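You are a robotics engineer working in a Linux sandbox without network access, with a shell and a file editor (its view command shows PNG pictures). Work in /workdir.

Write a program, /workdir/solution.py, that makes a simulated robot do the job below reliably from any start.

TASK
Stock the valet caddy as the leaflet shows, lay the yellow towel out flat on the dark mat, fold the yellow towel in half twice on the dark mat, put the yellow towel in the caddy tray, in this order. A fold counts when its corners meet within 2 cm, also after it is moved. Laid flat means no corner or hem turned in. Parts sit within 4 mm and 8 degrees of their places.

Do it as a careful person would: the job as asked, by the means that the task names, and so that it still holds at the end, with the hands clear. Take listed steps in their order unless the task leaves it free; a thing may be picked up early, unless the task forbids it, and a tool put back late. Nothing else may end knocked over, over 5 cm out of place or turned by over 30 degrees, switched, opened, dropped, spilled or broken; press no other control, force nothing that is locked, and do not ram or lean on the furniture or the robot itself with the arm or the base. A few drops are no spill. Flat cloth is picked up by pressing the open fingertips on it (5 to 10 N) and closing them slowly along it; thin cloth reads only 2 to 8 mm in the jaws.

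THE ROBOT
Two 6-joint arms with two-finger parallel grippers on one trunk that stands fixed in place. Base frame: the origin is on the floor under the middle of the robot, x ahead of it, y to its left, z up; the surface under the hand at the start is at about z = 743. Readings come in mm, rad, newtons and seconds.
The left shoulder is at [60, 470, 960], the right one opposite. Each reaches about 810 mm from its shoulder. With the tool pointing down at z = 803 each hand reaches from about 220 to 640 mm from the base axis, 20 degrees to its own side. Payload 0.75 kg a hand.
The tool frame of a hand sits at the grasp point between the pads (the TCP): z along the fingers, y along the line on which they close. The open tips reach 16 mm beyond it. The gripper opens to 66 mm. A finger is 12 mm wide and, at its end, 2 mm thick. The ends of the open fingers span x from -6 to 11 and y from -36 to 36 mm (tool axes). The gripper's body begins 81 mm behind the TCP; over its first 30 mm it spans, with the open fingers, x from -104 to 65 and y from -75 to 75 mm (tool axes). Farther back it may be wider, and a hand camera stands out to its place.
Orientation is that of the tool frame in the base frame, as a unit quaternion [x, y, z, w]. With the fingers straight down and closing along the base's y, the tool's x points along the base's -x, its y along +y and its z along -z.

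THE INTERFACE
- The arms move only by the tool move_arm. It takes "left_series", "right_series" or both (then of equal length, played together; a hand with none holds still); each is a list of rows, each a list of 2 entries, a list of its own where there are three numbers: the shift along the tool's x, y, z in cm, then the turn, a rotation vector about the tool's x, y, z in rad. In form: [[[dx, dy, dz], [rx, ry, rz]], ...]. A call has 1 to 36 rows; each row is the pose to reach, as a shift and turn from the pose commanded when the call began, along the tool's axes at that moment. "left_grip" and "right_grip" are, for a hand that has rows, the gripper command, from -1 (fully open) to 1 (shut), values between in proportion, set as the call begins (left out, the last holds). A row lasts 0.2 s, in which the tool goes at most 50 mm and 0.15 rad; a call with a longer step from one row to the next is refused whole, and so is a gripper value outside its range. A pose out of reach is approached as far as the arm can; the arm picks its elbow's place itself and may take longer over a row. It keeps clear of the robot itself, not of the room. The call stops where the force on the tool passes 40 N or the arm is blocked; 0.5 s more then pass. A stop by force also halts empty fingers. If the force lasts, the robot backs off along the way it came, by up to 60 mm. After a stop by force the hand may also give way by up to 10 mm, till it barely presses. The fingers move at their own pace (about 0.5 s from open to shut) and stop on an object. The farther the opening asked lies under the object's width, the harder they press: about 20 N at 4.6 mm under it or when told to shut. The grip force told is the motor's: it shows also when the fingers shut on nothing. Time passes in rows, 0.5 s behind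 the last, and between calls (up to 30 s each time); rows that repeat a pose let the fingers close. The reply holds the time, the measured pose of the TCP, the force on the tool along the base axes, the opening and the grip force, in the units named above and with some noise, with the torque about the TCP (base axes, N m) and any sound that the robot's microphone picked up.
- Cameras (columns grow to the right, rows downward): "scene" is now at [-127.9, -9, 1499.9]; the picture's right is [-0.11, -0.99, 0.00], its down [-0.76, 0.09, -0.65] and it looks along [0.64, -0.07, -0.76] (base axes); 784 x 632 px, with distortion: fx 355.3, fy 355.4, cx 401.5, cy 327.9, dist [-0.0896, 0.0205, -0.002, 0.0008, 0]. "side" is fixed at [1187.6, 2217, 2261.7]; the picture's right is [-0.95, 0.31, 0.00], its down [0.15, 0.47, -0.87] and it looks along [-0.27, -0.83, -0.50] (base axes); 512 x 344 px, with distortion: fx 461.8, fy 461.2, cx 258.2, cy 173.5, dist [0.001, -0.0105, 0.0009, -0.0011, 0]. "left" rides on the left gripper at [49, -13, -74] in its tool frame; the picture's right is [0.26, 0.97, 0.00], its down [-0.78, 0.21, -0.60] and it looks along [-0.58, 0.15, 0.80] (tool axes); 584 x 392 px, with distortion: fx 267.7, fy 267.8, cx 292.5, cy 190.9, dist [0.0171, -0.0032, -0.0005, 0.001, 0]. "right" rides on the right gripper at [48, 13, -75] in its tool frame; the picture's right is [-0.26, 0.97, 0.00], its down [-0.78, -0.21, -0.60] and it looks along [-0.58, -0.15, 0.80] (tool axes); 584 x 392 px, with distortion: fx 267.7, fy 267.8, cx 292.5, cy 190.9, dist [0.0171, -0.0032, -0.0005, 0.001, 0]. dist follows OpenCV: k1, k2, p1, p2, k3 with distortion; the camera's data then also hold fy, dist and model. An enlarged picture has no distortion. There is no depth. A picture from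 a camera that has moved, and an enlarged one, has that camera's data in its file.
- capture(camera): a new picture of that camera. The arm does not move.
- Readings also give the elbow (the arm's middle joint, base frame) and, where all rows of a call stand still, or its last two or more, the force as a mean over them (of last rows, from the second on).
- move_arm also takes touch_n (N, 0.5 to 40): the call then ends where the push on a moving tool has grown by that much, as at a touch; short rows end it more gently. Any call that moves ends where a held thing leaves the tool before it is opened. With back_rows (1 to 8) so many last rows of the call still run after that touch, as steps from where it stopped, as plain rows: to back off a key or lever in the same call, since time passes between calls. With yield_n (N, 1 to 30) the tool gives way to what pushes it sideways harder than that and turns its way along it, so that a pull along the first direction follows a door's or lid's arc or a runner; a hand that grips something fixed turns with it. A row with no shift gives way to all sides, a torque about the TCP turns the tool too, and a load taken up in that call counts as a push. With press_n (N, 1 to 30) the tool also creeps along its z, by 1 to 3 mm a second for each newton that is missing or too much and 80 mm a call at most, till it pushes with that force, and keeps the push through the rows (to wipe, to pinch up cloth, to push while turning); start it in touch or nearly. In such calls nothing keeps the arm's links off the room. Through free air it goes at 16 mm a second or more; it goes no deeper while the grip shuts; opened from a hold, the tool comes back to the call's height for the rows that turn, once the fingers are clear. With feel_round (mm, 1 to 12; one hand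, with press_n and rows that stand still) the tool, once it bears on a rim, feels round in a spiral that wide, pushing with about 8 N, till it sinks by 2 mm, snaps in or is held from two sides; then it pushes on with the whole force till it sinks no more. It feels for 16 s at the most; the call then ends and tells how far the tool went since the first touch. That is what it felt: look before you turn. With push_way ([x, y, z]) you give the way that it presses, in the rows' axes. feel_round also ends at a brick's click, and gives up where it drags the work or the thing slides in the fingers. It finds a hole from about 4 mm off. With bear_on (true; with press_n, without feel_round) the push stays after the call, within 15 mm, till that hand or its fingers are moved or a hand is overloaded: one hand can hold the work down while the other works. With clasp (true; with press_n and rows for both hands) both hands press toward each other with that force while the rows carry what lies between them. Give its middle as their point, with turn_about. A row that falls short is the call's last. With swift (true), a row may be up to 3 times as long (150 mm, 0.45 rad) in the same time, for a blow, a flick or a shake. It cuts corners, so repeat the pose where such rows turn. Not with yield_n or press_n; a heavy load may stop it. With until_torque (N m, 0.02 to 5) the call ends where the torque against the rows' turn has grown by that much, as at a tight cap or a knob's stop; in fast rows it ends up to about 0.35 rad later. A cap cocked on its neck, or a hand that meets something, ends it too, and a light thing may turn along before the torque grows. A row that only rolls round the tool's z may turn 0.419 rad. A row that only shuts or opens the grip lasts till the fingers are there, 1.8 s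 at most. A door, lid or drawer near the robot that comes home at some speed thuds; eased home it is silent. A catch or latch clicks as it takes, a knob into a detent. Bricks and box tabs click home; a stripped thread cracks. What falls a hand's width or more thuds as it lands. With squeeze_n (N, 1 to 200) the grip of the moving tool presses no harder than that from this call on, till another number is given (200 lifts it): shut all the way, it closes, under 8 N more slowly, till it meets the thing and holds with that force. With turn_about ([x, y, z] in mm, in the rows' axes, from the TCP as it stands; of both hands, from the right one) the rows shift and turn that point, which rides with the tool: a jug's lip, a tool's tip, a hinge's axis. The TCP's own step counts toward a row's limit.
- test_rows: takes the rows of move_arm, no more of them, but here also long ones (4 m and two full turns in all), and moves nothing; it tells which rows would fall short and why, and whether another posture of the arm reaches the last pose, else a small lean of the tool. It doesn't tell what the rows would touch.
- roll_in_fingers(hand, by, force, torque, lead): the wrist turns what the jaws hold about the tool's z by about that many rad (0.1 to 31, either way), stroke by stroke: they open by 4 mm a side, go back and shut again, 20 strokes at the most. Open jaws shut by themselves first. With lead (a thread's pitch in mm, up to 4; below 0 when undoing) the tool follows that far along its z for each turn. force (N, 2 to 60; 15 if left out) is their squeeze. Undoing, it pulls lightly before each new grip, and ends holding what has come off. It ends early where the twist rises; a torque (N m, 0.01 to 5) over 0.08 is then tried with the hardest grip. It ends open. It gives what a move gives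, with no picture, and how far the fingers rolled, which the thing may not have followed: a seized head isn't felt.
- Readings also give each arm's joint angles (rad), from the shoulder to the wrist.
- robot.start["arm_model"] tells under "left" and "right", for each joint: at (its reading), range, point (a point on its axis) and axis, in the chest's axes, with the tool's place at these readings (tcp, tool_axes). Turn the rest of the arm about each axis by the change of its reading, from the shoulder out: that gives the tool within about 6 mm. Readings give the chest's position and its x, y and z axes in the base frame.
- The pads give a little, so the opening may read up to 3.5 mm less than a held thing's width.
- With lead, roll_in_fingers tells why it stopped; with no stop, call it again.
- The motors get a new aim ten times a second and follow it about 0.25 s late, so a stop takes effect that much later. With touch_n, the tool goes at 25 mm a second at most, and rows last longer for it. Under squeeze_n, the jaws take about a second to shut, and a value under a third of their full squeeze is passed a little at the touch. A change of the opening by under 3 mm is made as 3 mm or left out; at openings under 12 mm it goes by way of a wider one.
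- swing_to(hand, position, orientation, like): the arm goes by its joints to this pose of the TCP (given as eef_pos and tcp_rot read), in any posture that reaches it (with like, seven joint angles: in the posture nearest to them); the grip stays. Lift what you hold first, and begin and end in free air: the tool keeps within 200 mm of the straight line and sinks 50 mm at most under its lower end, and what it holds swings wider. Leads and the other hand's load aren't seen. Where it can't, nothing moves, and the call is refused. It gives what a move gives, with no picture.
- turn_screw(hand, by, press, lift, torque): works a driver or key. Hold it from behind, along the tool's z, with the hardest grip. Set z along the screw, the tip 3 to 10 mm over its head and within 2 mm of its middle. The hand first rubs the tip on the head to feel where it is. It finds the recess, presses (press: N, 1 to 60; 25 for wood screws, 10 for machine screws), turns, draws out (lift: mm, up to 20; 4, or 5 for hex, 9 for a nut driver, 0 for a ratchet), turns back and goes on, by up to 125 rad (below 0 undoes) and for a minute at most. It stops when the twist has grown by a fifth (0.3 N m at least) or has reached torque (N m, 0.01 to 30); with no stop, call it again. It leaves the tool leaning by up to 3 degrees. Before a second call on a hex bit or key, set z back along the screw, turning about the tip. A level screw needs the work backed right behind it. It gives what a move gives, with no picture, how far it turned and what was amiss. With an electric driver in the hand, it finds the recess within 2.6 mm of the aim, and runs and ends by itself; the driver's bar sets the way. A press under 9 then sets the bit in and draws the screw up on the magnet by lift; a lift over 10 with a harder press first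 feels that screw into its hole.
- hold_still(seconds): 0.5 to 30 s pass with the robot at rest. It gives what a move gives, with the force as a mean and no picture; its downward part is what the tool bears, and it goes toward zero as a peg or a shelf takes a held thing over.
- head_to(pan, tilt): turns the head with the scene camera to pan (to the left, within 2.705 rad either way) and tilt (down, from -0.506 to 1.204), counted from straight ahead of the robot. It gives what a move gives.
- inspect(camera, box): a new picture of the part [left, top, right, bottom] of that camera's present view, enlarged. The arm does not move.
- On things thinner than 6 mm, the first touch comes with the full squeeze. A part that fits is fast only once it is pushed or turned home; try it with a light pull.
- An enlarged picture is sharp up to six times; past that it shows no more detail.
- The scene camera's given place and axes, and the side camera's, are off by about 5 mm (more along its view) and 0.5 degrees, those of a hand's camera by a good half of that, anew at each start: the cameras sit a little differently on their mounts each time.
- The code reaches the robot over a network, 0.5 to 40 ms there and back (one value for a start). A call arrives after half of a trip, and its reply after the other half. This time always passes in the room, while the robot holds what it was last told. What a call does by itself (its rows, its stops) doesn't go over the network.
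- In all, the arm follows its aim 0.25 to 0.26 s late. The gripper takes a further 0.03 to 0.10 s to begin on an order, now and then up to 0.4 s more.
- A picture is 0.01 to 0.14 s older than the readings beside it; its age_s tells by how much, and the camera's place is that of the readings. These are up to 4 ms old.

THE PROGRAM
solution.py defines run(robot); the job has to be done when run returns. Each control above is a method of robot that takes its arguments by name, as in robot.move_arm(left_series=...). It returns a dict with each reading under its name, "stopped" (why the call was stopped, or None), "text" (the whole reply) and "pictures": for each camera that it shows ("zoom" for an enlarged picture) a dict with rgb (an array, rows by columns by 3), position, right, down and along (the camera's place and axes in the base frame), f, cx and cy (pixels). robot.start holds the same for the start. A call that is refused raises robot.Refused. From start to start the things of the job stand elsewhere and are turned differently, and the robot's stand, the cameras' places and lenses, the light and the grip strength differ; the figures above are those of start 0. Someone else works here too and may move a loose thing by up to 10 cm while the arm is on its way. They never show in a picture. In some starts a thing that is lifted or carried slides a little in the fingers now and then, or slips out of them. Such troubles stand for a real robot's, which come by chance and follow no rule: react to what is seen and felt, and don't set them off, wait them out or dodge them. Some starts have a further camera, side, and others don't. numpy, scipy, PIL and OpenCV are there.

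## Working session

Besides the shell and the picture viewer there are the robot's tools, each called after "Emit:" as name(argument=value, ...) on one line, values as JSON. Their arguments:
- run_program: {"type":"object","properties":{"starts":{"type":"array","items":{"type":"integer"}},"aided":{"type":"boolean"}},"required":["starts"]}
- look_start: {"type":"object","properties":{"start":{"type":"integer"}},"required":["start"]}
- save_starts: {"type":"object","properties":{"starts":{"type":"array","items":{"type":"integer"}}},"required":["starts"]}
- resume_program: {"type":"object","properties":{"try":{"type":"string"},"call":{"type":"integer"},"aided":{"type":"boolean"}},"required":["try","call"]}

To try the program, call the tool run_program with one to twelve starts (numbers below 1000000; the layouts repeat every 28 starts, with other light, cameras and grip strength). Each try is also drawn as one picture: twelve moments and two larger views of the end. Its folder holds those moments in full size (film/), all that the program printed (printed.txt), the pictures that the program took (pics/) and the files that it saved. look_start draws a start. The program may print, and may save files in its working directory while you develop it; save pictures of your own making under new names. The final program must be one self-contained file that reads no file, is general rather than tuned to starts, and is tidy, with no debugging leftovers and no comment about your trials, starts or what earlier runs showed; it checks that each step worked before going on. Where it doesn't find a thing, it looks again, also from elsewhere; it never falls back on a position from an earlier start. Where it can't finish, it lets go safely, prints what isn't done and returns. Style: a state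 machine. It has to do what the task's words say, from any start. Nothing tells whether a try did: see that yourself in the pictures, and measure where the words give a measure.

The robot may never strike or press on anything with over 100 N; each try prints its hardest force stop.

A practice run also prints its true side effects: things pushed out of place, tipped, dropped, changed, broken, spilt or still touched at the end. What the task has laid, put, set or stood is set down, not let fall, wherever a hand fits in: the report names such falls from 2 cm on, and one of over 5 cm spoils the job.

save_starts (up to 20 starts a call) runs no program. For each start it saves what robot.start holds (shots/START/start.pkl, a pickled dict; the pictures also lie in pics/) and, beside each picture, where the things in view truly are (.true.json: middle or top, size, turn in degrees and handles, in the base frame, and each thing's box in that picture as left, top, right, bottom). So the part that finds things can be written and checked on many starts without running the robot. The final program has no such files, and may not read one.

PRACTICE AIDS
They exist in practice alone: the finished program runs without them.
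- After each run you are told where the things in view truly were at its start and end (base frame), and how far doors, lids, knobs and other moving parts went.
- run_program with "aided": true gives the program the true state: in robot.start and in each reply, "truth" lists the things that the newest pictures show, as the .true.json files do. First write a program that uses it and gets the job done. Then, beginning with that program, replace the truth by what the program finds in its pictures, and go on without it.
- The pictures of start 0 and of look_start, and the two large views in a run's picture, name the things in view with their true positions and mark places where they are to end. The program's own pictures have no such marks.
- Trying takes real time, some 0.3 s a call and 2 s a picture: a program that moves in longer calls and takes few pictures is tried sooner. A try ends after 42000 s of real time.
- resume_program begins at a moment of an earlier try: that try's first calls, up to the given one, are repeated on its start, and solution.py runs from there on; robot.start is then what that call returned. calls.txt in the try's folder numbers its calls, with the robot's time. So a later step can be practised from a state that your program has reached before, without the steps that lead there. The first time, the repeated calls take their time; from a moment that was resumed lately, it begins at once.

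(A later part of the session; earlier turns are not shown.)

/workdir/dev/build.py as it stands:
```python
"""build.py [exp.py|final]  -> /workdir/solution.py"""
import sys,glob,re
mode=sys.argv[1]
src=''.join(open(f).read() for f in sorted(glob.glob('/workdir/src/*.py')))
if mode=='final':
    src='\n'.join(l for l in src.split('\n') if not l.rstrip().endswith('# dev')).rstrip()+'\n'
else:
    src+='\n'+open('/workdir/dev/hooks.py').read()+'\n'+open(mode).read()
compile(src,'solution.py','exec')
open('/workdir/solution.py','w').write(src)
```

View /tmp/ends153.png

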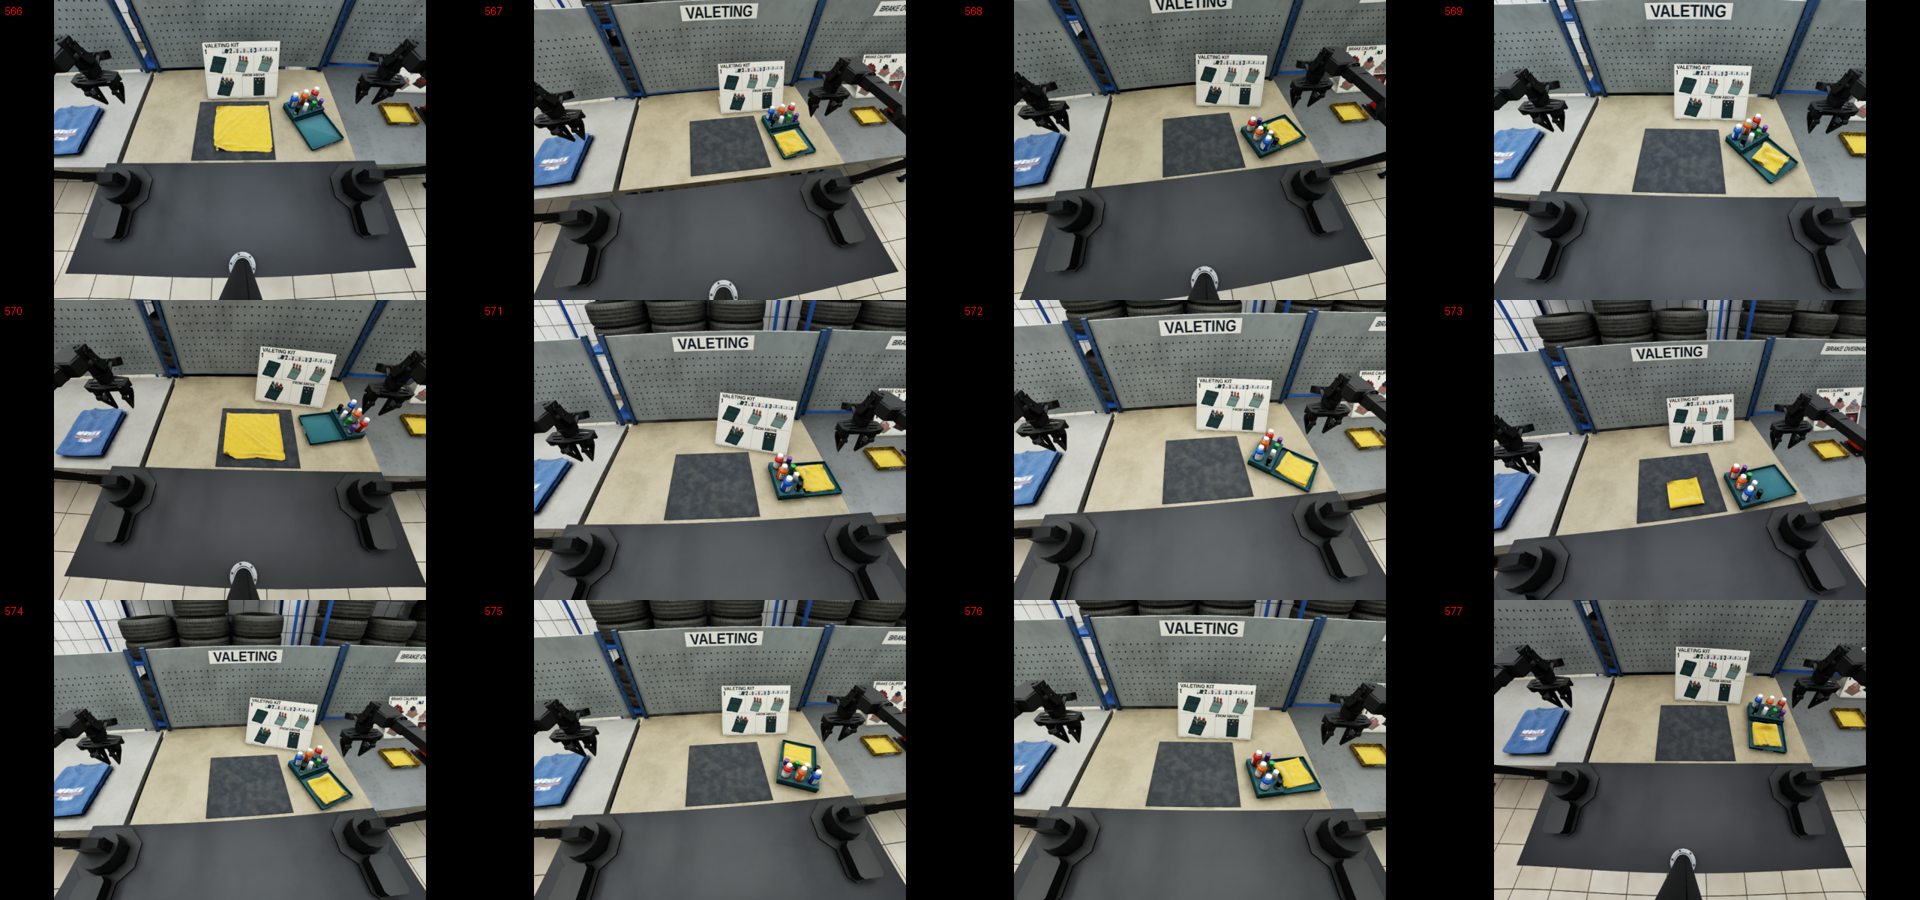

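```bash
cd /workdir; ls src; grep -n "def check_tray" -A75 solution.py; grep -n "def check_folds" -A45 solution.py
```

```text
00_head.py
10_geometry.py
20_arm.py
30_calibration.py
40_kit.py
50_handling.py
60_towel.py
70_cloth.py
80_stock.py
90_towel_job.py
95_run.py
2597:    def check_tray(self):
2598-        number = self.scan_tray()
2599-        if not self.towel.is_stacked(number, 55):
2600-            raise Trouble("the towel's corners do not meet in the tray")
2601-        return State.DONE
2602-
2603-    def lay_down(self, holders):
2604-        """Puts down the towel, however it hangs from the hands, where both reach it."""
2605-        rig = self.rig
2606-        if len(holders) == 2 and span(rig) < 200:
2607-            rig.stay([holders.pop()], 3, opening=SCOOP_OPENING)
2608-        for arm in set(rig.arms) - set(holders):
2609-            rig.rest(arm)
2610-        drop = SIDE if len(holders) == 2 else 1.3 * SIDE
2611-        yaws = {arm: np.clip(arm.place.yaw, *arm.azimuth(EASY_REACH) + np.array([-2.0, 2.0])) for arm in holders}
2612-        width = min(span(rig), SIDE - 2 * HEM_INSET) * (len(holders) - 1)
2613-        track = np.array([at(EASY_REACH + [x, 0], MAT_Z + z) for x, z in ((170, drop + 30), (150, 0.8 * drop), (-110, 15))])
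2614-        self.left_at, self.shunned = EASY_REACH, track[-1, :2]
2615-        lead(rig, {arm: [at(arm.place.tip, track[0, 2]), *abreast(rig, track, width)[arm]] for arm in holders}, yaws)
2616-        let_lie(rig, {arm: -AHEAD for arm in holders})
2617-
2618-    def let_go(self):
2619-        """Puts down whatever the hands hold."""
2620-        super().let_go()
2621-        holders = [arm for arm in self.rig.arms if has_cloth(arm)]
2622-        if any(arm.place.tip[2] > MAT_Z + 45 for arm in holders):
2623-            self.lay_down(holders)
2624-        elif holders:
2625-            self.shunned = holders[0].place.tip[:2]
2626-            let_lie(self.rig, {arm: STILL for arm in holders})
2627-
2628-    def recover(self):
2629-        """Lets go with care; failing that, lowers the hands that hold the towel where they are and opens them."""
2630-        for _ in range(2):
2631-            with suppress(Trouble):
2632-                return self.let_go()
2633-        for arm in self.rig.arms:
2634-            if not arm.load:
2635-                with suppress(Trouble):
2636-                    self.rig.move({arm: arm.within_reach(arm.place.at_height(min(arm.place.point[2], HOVER_Z)))}, speed=60)
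2637-                with suppress(Trouble):
2638-                    self.rig.stay([arm], 3, opening=SCOOP_OPENING)
2639-
2640-    def stand_clear(self):
2641-        for arm in self.rig.arms:
2642-            with suppress(Trouble):
2643-                self.rig.rest(arm)
2644-
2645-
2646-PATIENCE = 1800.0       # seconds after which a towel that does not lie flat is given up
2647-MOST_FAILURES = 6       # of any one state of the stocking
2648-TASKS = {State.CHECK_STOCK: "stock the caddy", State.TURN_BACK: "lay the towel out flat",
2649-         State.CHECK_FOLDS: "fold it twice", State.CHECK_TRAY: "put it in the tray"}       # by their last states
2650-RESUMPTIONS = {State.MATCH_ONCE: State.MATCH_ONCE, State.FOLD_AGAIN: State.MATCH_ONCE,       # which keep the folds
2651-               State.SMOOTH: State.CHECK_FOLDS, State.STOW: State.CHECK_FOLDS,
2652-               State.MATCH_AGAIN: State.MATCH_AGAIN, State.CHECK_TRAY: State.MATCH_AGAIN}
2653-SETBACKS = (Trouble, ValueError, IndexError, cv2.error)     # the others come of a picture that makes no sense
2654-
2655-
2656-def after_setback(job, state):
2657-    """The state with which to go on once one has failed; None if it is time to give up."""
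2658-    job.failures[state] += 1
2659-    if state in RESUMPTIONS and job.failures[state] % 3:
2660-        return RESUMPTIONS[state]
2661-    if state >= State.FIND_TOWEL:
2662-        return State.FIND_TOWEL if job.failures[state] < 10 * MOST_FAILURES else None
2663-    if job.failures[state] >= MOST_FAILURES:
2664-        return None
2665-    return State.FIND_CADDY if state >= State.STAND_UP else state
2666-
2667-
2668-def run(robot):
2669-    job, state = Job(robot), State.CALIBRATE
2670-    while state is not State.DONE:
2671-        try:
2672-            following = getattr(job, state.name.lower())()
2529:    def check_folds(self):
2530-        outline = self.seek_towel()
2531-        if not outline.is_stacked(FAR_RIGHT, 120):
2532-            raise Trouble("the folded towel's corners do not meet")
2533-        return State.STOW
2534-
2535-    def withdraw(self):
2536-        """Raises both hands and parts them."""
2537-        self.rig.go({arm: arm.within_reach(arm.place.at_height(HOVER_Z).shifted([-20, 90 * arm.side, 0]))
2538-                     for arm in self.rig.arms})
2539-
2540-    def stowings(self, held, inward):
2541-        """The ways to take the folded towel at a point and draw it over a rim squarely into the tray,
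2542-        the best first: the hand's first and last place and the way in which it goes to the last."""
2543-        arm, packet = self.rig.right, Frame(self.towel.quad().mean(0), bearing(inward) - math.pi / 2)
2544-        for quarters, roll in itertools.product((2, 3, 1), (-math.pi / 2, math.pi / 2)):
2545-            grip = scoop_place(arm, held, inward, MAT_Z, 4, roll, grasp=STACK_GRASP)
2546-            laid = Frame(self.caddy.world(TRAY_MIDDLE), self.caddy.yaw + quarters * math.pi / 2)
2547-            end, way = laid.world(packet.local(held) - TRAY_OFFSET), -across(heading(laid.yaw))
2548-            corners_hidden = abs(wrap(laid.yaw - 2.1 - arm.azimuth(end))) > 2.5
2549-            if grip is None or corners_hidden or over_rim(end, way)[0, 0] < DECK_X + 45:
2550-                continue
2551-            yaw = arm.azimuth(end) + wrap(grip.yaw + laid.yaw - packet.yaw - arm.azimuth(end))
2552-            last = Place(np.zeros(3), yaw, grip.tilt * heading(yaw)).with_tip(at(end, TRAY_Z + 14))
2553-            gap = min(clearance(place, SCOOP_OPENING, arm.obstacles) for place in (last, last.shifted(at(8 * way, 20.0))))
2554-            if gap > 5 and abs(yaw - arm.azimuth(end)) < 2.2 and arm.reaches(last, last.shifted(at(25 * way, 30.0))):
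2555-                yield grip, last, way
2556-
2557-    def stow(self):
2558-        """Takes the folded towel by the crease that wraps all its layers and draws it over the rim into the tray."""
2559-        rig, arm = self.rig, self.rig.right
2560-        rig.rest(rig.left)
2561-        self.locate_caddy()
2562-        corners, inward = self.towel.hem(*NEAR_HEM)
2563-        place, last, way = next(self.stowings(np.mean(corners, 0) + STACK_GRASP * inward, inward), [None] * 3)
2564-        if place is None:
2565-            raise Trouble("the folded towel or the tray is out of reach")
2566-        held = scoop(rig, arm, place, inward, STACK_GRASP)
2567-        if not has_cloth(arm):
2568-            raise Trouble("the fingers did not catch the folded towel")
2569-        drop, tilts, self.creep = STACK_DROP, {arm: place.tilt}, way + across(way)
2570-        track = over_rim(last.tip[:2], way)
2571-        high = HOLE_Z + BOTTLE.height + drop + 45
2572-        self.left_at, self.shunned = self.caddy.world(TRAY_MIDDLE), track[-1, :2] - SIDE / 4 * across(way)
2573-        lead(rig, {arm: [at(held + 20 * inward, MAT_Z + 0.5 * drop), at(held + 0.6 * drop * inward, MAT_Z + drop),
2574-                         at(held + 0.6 * drop * inward, high)]}, tilts=tilts, speed=90)
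```

```bash
cd /workdir; ls dev | tail -30; ls -t dev | head -12; for s in 567 569 577; do tail -42 runs/153_start$s/calls.txt | tr '\n' ';' | cut -c1-1400; echo; ls runs/153_start$s/pics | tail -14 | tr '\n' ' '; echo; done
```

```text
v4.py
v5.py
v6.py
v7.py
v8.py
v9.py
vclose.py
vd.py
vd2.py
ve.py
ve2.py
ve3.py
vh.py
vheap.py
vheld.py
vhover.py
vi.py
vj.py
vk.py
vl.py
vl2.py
vmix.py
vo.py
vout.py
vp.py
vq.py
vs.py
vt.py
wd.py
x.sh
t27.py
t28.py
v9.py
lint.py
t26.py
v8.py
t7.py
v7.py
__pycache__
st1.py
dry2.py
t25.py
627 1080.3 s move_arm;628 1082.5 s move_arm;629 1083.8 s move_arm;630 1086.1 s move_arm;631 1086.2 s capture;632 1088.5 s move_arm;633 1088.5 s capture;634 1094.6 s move_arm;635 1096.0 s move_arm;636 1097.3 s move_arm;637 1098.7 s move_arm;638 1099.8 s move_arm;639 1101.5 s move_arm;640 1103.3 s move_arm;641 1103.3 s capture;642 1104.9 s move_arm;643 1104.9 s capture;644 1107.0 s move_arm;645 1108.3 s move_arm;646 1108.3 s capture;647 1109.7 s move_arm;648 1109.7 s capture;649 1111.1 s move_arm;650 1111.1 s capture;651 1112.5 s move_arm;652 1112.5 s capture;653 1113.9 s move_arm;654 1113.9 s capture;655 1115.3 s move_arm;656 1115.3 s capture;657 1116.8 s move_arm;658 1118.2 s move_arm;659 1119.5 s move_arm;660 1120.9 s move_arm;661 1122.9 s move_arm;662 1125.5 s move_arm;663 1125.5 s capture;664 1127.2 s move_arm;665 1127.2 s capture;666 1129.3 s move_arm;667 1129.3 s capture;668 1131.4 s move_arm;

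708_right.json 708_right.png 710_right.json 710_right.png 712_right.json 712_right.png 714_right.json 714_right.png 721_right.json 721_right.png 723_right.json 723_right.png 725_right.json 725_right.png 
618 1025.0 s move_arm;619 1026.1 s move_arm;620 1027.8 s move_arm;621 1028.9 s move_arm;622 1030.6 s move_arm;623 1032.5 s move_arm;624 1033.3 s move_arm;625 1037.7 s move_arm;626 1045.5 s move_arm;627 1047.8 s move_arm;628 1050.1 s move_arm;629 1054.9 s move_arm;630 1056.2 s move_arm;631 1057.6 s move_arm;632 1060.3 s move_arm;633 1060.3 s capture;634 1061.8 s move_arm;635 1061.8 s capture;636 1063.8 s move_arm;637 1063.8 s capture;638 1069.7 s move_arm;639 1071.3 s move_arm;640 1072.6 s move_arm;641 1073.9 s move_arm;642 1075.0 s move_arm;643 1076.8 s move_arm;644 1078.5 s move_arm;645 1078.5 s capture;646 1080.0 s move_arm;647 1080.0 s capture;648 1081.4 s move_arm;649 1081.4 s capture;650 1082.7 s move_arm;651 1082.7 s capture;652 1084.3 s move_arm;653 1085.6 s move_arm;654 1087.1 s move_arm;655 1089.5 s move_arm;656 1089.5 s capture;657 1091.1 s move_arm;658 1091.1 s capture;659 1093.0 s move_arm;

694_right.json 694_right.png 703_right.json 703_right.png 705_right.json 705_right.png 707_right.json 707_right.png 709_right.json 709_right.png 714_right.json 714_right.png 716_right.json 716_right.png 
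652 1084.3 s move_arm;653 1085.5 s move_arm;654 1086.8 s move_arm;655 1087.8 s move_arm;656 1089.0 s move_arm;657 1090.8 s move_arm;658 1091.6 s move_arm;659 1095.9 s move_arm;660 1103.7 s move_arm;661 1105.2 s move_arm;662 1107.8 s move_arm;663 1112.6 s move_arm;664 1114.7 s move_arm;665 1116.0 s move_arm;666 1118.4 s move_arm;667 1118.4 s capture;668 1119.8 s move_arm;669 1119.8 s capture;670 1127.4 s move_arm;671 1128.7 s move_arm;672 1130.0 s move_arm;673 1131.3 s move_arm;674 1132.4 s move_arm;675 1134.6 s move_arm;676 1136.3 s move_arm;677 1136.3 s capture;678 1137.9 s move_arm;679 1137.9 s capture;680 1139.4 s move_arm;681 1139.4 s capture;682 1140.7 s move_arm;683 1140.7 s capture;684 1142.3 s move_arm;685 1143.6 s move_arm;686 1145.1 s move_arm;687 1147.4 s move_arm;688 1147.4 s capture;689 1149.1 s move_arm;690 1149.1 s capture;691 1151.0 s move_arm;692 1151.0 s capture;693 1153.3 s move_arm;

735_right.json 735_right.png 738_right.json 738_right.png 740_right.json 740_right.png 742_right.json 742_right.png 747_right.json 747_right.png 749_right.json 749_right.png 751_right.json 751_right.png 
```

```bash
cd /workdir; grep -n "def is_stacked" -B75 -A25 solution.py; sed -n 2574,2597p solution.py; grep -n "def scan_tray" -A32 solution.py; cat dev/t27.py dev/t28.py
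```

```text
1404-
1405-    def outermost(self, way):
1406-        return self.border[(self.border @ way).argmax()]
1407-
1408-    def ends(self, hem):
1409-        """Spots on the very edge of the cloth near both ends of a hem, and the way out across it."""
1410-        first, second = heading(self.box()[0].yaw + (0.25 + 0.5 * np.array(hem)) * math.pi)
1411-        outward, along = unit(first + second), unit(first - second)
1412-        return np.array([self.outermost(outward + 0.7 * way) - 5 * outward - 11 * way for way in (along, -along)]), outward
1413-
1414-    def slack(self, hem):
1415-        """How much too short a hem is, and how hollow."""
1416-        ends = self.ends(hem)[0]
1417-        return np.array([SIDE - 22 - length(ends[1] - ends[0]), 5 - min(map(self.depth, np.linspace(*ends, 20)))]).clip(0)
1418-
1419-    def measures(self, sides, under, over, ragged):
1420-        """Whether it is four-sided, with its sides so little under and over some lengths."""
1421-        try:
1422-            excess = self.sides() - sides
1423-        except Trouble:
1424-            return False
1425-        return excess.min() > -under and excess.max() < over and self.raggedness() < ragged
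1426-
1427-    def cut_off(self):
1428-        """The points of the border beyond which nothing was seen."""
1429-        return self.border[self.value(grown(~self.seen, 6), self.border) > 0.5]
1430-
1431-    def edge_points(self):
1432-        """The points of the border at which the towel was seen to end."""
1433-        return self.border[self.value(grown(~self.seen, 4), self.border) < 0.5]
1434-
1435-    def corner_near(self, guess, ways):
1436-        """The corner near a guess from which two edges run along these ways; None if it is not seen."""
1437-        ways = np.array(ways)
1438-        local = (self.edge_points() - guess) @ ways.T
1439-        local = local[length(local) < 100]
1440-        if len(local) < 30:
1441-            return None
1442-        offsets = local - local[local.sum(1).argmin()]
1443-        edges = [(along > 8) & (along < 45) & (out < along) for out, along in (offsets.T, offsets.T[::-1])]
1444-        if min(edge.sum() for edge in edges) < 6:
1445-            return None
1446-        return guess + [np.median(local[edge, axis]) for axis, edge in enumerate(edges)] @ ways
1447-
1448-    def corners(self):
1449-        """The outline's points, the most like a flat corner first."""
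1450-        border = self.border
1451-        before, after = (unit(np.roll(border, k, 0) - border) for k in (22, -22))
1452-        sharp = (before * after).sum(1) - 2 * (self.value(self.mask, border + 8 * unit(before + after)) < 0.5)
1453-        peaks = np.nonzero((sharp == ndimage.maximum_filter1d(sharp, 41, mode="wrap")) & (sharp > -0.7))[0]
1454-        creases = length(np.dstack(np.gradient(blurred(self.shade, 1.5)))) * shrunk(self.mask, 6)
1455-        found = []
1456-        for peak in peaks:
1457-            lines = [fit_line(border[(peak + sign * np.arange(5, 40)) % len(border)]) for sign in (1, -1)]
1458-            ways = np.array([way for _, way in lines])
1459-            point = crossing(*lines)
1460-            blunt = length(point - border[peak])
1461-            if blunt > 25:
1462-                point = border[peak]
1463-            sector = point + np.linspace(0, 45, 23)[:, None, None] * unit(np.linspace(*ways, 15))
1464-            crease = np.percentile(self.value(creases, sector), 95)
1465-            unseen = self.value(grown(~self.seen, 6), sector).max()
1466-            parts = [abs(ways[0] @ ways[1]) / 0.25, max(blunt - 2.5, 0) / 3, crease / 0.012, 9 * unseen]
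1467-            found.append(Corner(point, ways, float(length(parts))))
1468-        return sorted(found, key=lambda corner: corner.flaw)
1469-
1470-    def seams(self):
1471-        """The area of the thin dark lines well within it, as the edges of layers make that lie askew."""
1472-        offsets, darkness = plan_grid([-12, -12], [12.5, 12.5], 1.0), []
1473-        for way in heading(np.arange(12) * math.pi / 12):
1474-            line, band = (np.exp(-length(offsets @ np.c_[way / 5, across(way) / width]) ** 2 / 2) for width in (1.0, 2.2))
1475-            darkness.append(cv2.filter2D(self.shade, -1, band / band.sum() - line / line.sum()))
1476-        lines = np.max(darkness, 0)[shrunk(self.mask, 15)]
1477-        return int((lines > max(0.013, 5 * np.median(lines))).sum())
1478-
1479:    def is_stacked(self, number, most_seams):
1480-        """Whether it is a quarter of the towel, whose layers meet at one of its corners."""
1481-        return self.measures(HALF, 40, 25, 30) and self.raggedness((number,), 45) < 10.5 and self.seams() < most_seams
1482-
1483-    def is_flat(self, ease=0.0):
1484-        """Whether the whole towel shows, with no corner or hem turned in; ripples may take up an ease."""
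1485-        return self.measures(WHOLE, 18 + ease, 10, 12.5 + ease / 2) and self.area > SIDE * (SIDE + 2 - ease)
1486-
1487-
1488-def towel_red(view):
1489-    """The red of the towel where it is well lit."""
1490-    reds = view.rgb[..., 0][likeness(view.rgb, "yellow") > 0.5]
1491-    return float(np.percentile(reds, 70)) if len(reds) > 50 else 200.0
1492-
1493-
1494-def glance(rig, arm, target):
1495-    """The towel's outline near a point, as one hand sees it from two sides."""
1496-    views = []
1497-    places = arm.viewpoints(at(target, CLOTH_Z), 330, HOVER_Z + 20)
1498-    for place in [place for place in places if hands_apart(place, rig.other(arm).place) > 40][:2]:
1499-        rig.travel(arm, place, height=HOVER_Z + 40, opening=FULL_OPENING, pause=2)
1500-        views.append(rig.look(arm))
1501-    outline = Outline(views, target)
1502-    if len(outline.border) == 0:
1503-        raise Trouble("the towel is not where it was laid")
1504-    return outline
                         at(held + 0.6 * drop * inward, high)]}, tilts=tilts, speed=90)
        lead(rig, {arm: [at(track[0], high)]}, {arm: last.yaw}, tilts, speed=100)
        lead(rig, {arm: track[:1]}, tilts=tilts, pause=3)
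        lead(rig, {arm: track[1:]}, tilts=tilts, speed=70)
        let_lie(rig, {arm: 0.45 * way})
        return State.MATCH_AGAIN

    def scan_tray(self):
        """Looks at the towel in the tray; returns the number of the corner at which its layers end."""
        self.towel = scan(self.rig, [self.rig.right], self.left_at, 330)
        if not self.towel.measures(HALF, 45, 35, 50):
            raise Trouble("the towel does not lie folded in the tray")
        return length(self.towel.quad() - self.shunned).argmax()

    def match_again(self):
        """Lays the top corner, which creeps as the towel is moved, on the others again."""
        number = self.scan_tray()
        outwards = self.towel.corner(number)[1]
        corner, senses = self.towel.outermost(outwards.sum(0)), np.where(outwards @ self.creep > 0.5, -1, 1)
        match_edges(self.rig, self.rig.right, corner, outwards, TRAY_Z + 4 * LAYER, outwards, senses, 2.5 * outwards.sum(0))
        self.creep = STILL
        return State.CHECK_TRAY

    def check_tray(self):
2581:    def scan_tray(self):
2582-        """Looks at the towel in the tray; returns the number of the corner at which its layers end."""
2583-        self.towel = scan(self.rig, [self.rig.right], self.left_at, 330)
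2584-        if not self.towel.measures(HALF, 45, 35, 50):
2585-            raise Trouble("the towel does not lie folded in the tray")
2586-        return length(self.towel.quad() - self.shunned).argmax()
2587-
2588-    def match_again(self):
2589-        """Lays the top corner, which creeps as the towel is moved, on the others again."""
2590-        number = self.scan_tray()
2591-        outwards = self.towel.corner(number)[1]
2592-        corner, senses = self.towel.outermost(outwards.sum(0)), np.where(outwards @ self.creep > 0.5, -1, 1)
2593-        match_edges(self.rig, self.rig.right, corner, outwards, TRAY_Z + 4 * LAYER, outwards, senses, 2.5 * outwards.sum(0))
2594-        self.creep = STILL
2595-        return State.CHECK_TRAY
2596-
2597-    def check_tray(self):
2598-        number = self.scan_tray()
2599-        if not self.towel.is_stacked(number, 55):
2600-            raise Trouble("the towel's corners do not meet in the tray")
2601-        return State.DONE
2602-
2603-    def lay_down(self, holders):
2604-        """Puts down the towel, however it hangs from the hands, where both reach it."""
2605-        rig = self.rig
2606-        if len(holders) == 2 and span(rig) < 200:
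2607-            rig.stay([holders.pop()], 3, opening=SCOOP_OPENING)
2608-        for arm in set(rig.arms) - set(holders):
2609-            rig.rest(arm)
2610-        drop = SIDE if len(holders) == 2 else 1.3 * SIDE
2611-        yaws = {arm: np.clip(arm.place.yaw, *arm.azimuth(EASY_REACH) + np.array([-2.0, 2.0])) for arm in holders}
2612-        width = min(span(rig), SIDE - 2 * HEM_INSET) * (len(holders) - 1)
2613-        track = np.array([at(EASY_REACH + [x, 0], MAT_Z + z) for x, z in ((170, drop + 30), (150, 0.8 * drop), (-110, 15))])
from lib import *
import lib; lib.trace=print
W=PARTS[4]; r='/workdir/runs/152_start552'
k=load(sorted(glob.glob(f'{r}/dbg/*_items.pkl'))[1]); mat=kept(r,'cal')[0]['obj']['mat']; low,high=mat.origin+WORK_AREA
print([np.percentile(v.rgb[...,1],75) for v in k['obj']])
for k in [k for k in kept(r,'hover') if k['part']==W.name][:1]:
    v=k['obj']; foot=k['foot']; xy,sure=find_parts([v],[W],foot[:2]-110,foot[:2]+110)[W]; print(np.percentile(v.rgb[...,1],75),xy,sure,measure_standing(v,W,at(xy,foot[2])),k['truth'][W.name]['centre'])
from lib import *
B=PARTS[3]; ims=[]
for r in ('151_start545','152_start564','152_start565'):
    k=kept('/workdir/runs/'+r,'stock')[0]; v=k['obj']; ims.append(v.rgb)
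grid(ims,3,'/workdir/view/a.png')
```

```bash
cd /workdir; python3 - <<'E'
from PIL import Image, ImageDraw
import glob
T={567:24.7,568:20.7,577:23.1,569:15.7,572:18.4,574:15.8,575:12.1,576:18.2}
out=Image.new('RGB',(584*3,392*3))
for i,(s,t) in enumerate(T.items()):
    fs=sorted(glob.glob(f'runs/153_start{s}/pics/*_right.png'),key=lambda f:int(f.split('/')[-1].split('_')[0]))
    im=Image.open(fs[-1]).convert('RGB').resize((584,392))
    ImageDraw.Draw(im).text((5,5),f'{s} true {t}',fill=(255,0,0))
    out.paste(im,((i%3)*584,(i//3)*392))
out.save('/tmp/last153.png')
E
```

```text
(no output)
```

View /tmp/last153.png

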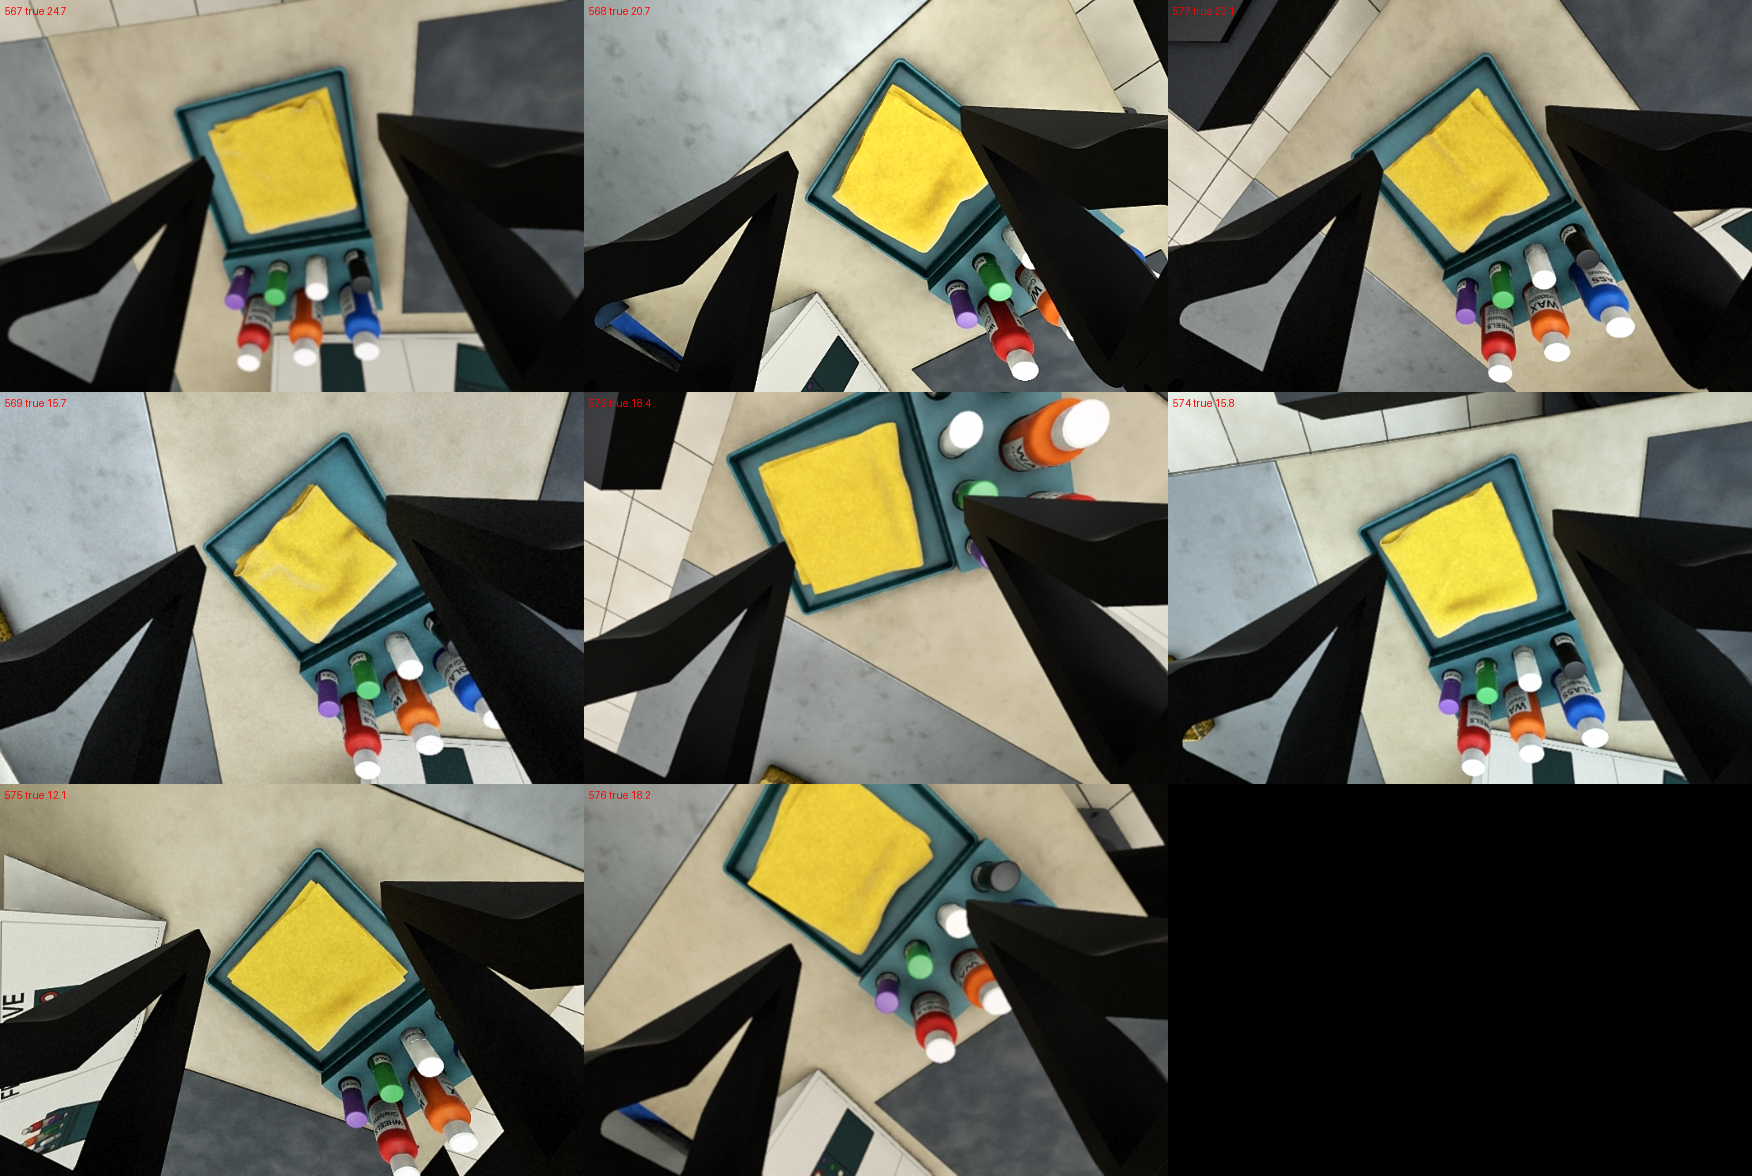

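```bash
cd /workdir; sed -i 's/^PATIENCE = 1800.0 /PATIENCE = 7200.0 /' src/95_run.py; python3 dev/build.py final; python3 dev/lint.py solution.py; diff solution.py solution_153.txt; grep -n "PATIENCE" solution.py; grep -nE "open\(|pickle|truth|# dev|imwrite|np\.save|np\.load" solution.py; mkdir -p /tmp/solo && cp solution.py /tmp/solo/ && cd /tmp/solo && python3 -c "import solution; print('imports alone:', callable(solution.run), solution.PATIENCE)"
```

```text
once: ['__exit__', '__enter__']
attrs never read set()
2682 lines; longest 134
2646c2646
< PATIENCE = 7200.0       # seconds after which a towel that does not lie flat is given up
---
> PATIENCE = 1800.0       # seconds after which a towel that does not lie flat is given up
2646:PATIENCE = 7200.0       # seconds after which a towel that does not lie flat is given up
2677:        if following is None or (state is State.FIND_TOWEL and following < State.TURN_BACK and job.rig.time > PATIENCE):
imports alone: True 7200.0
```

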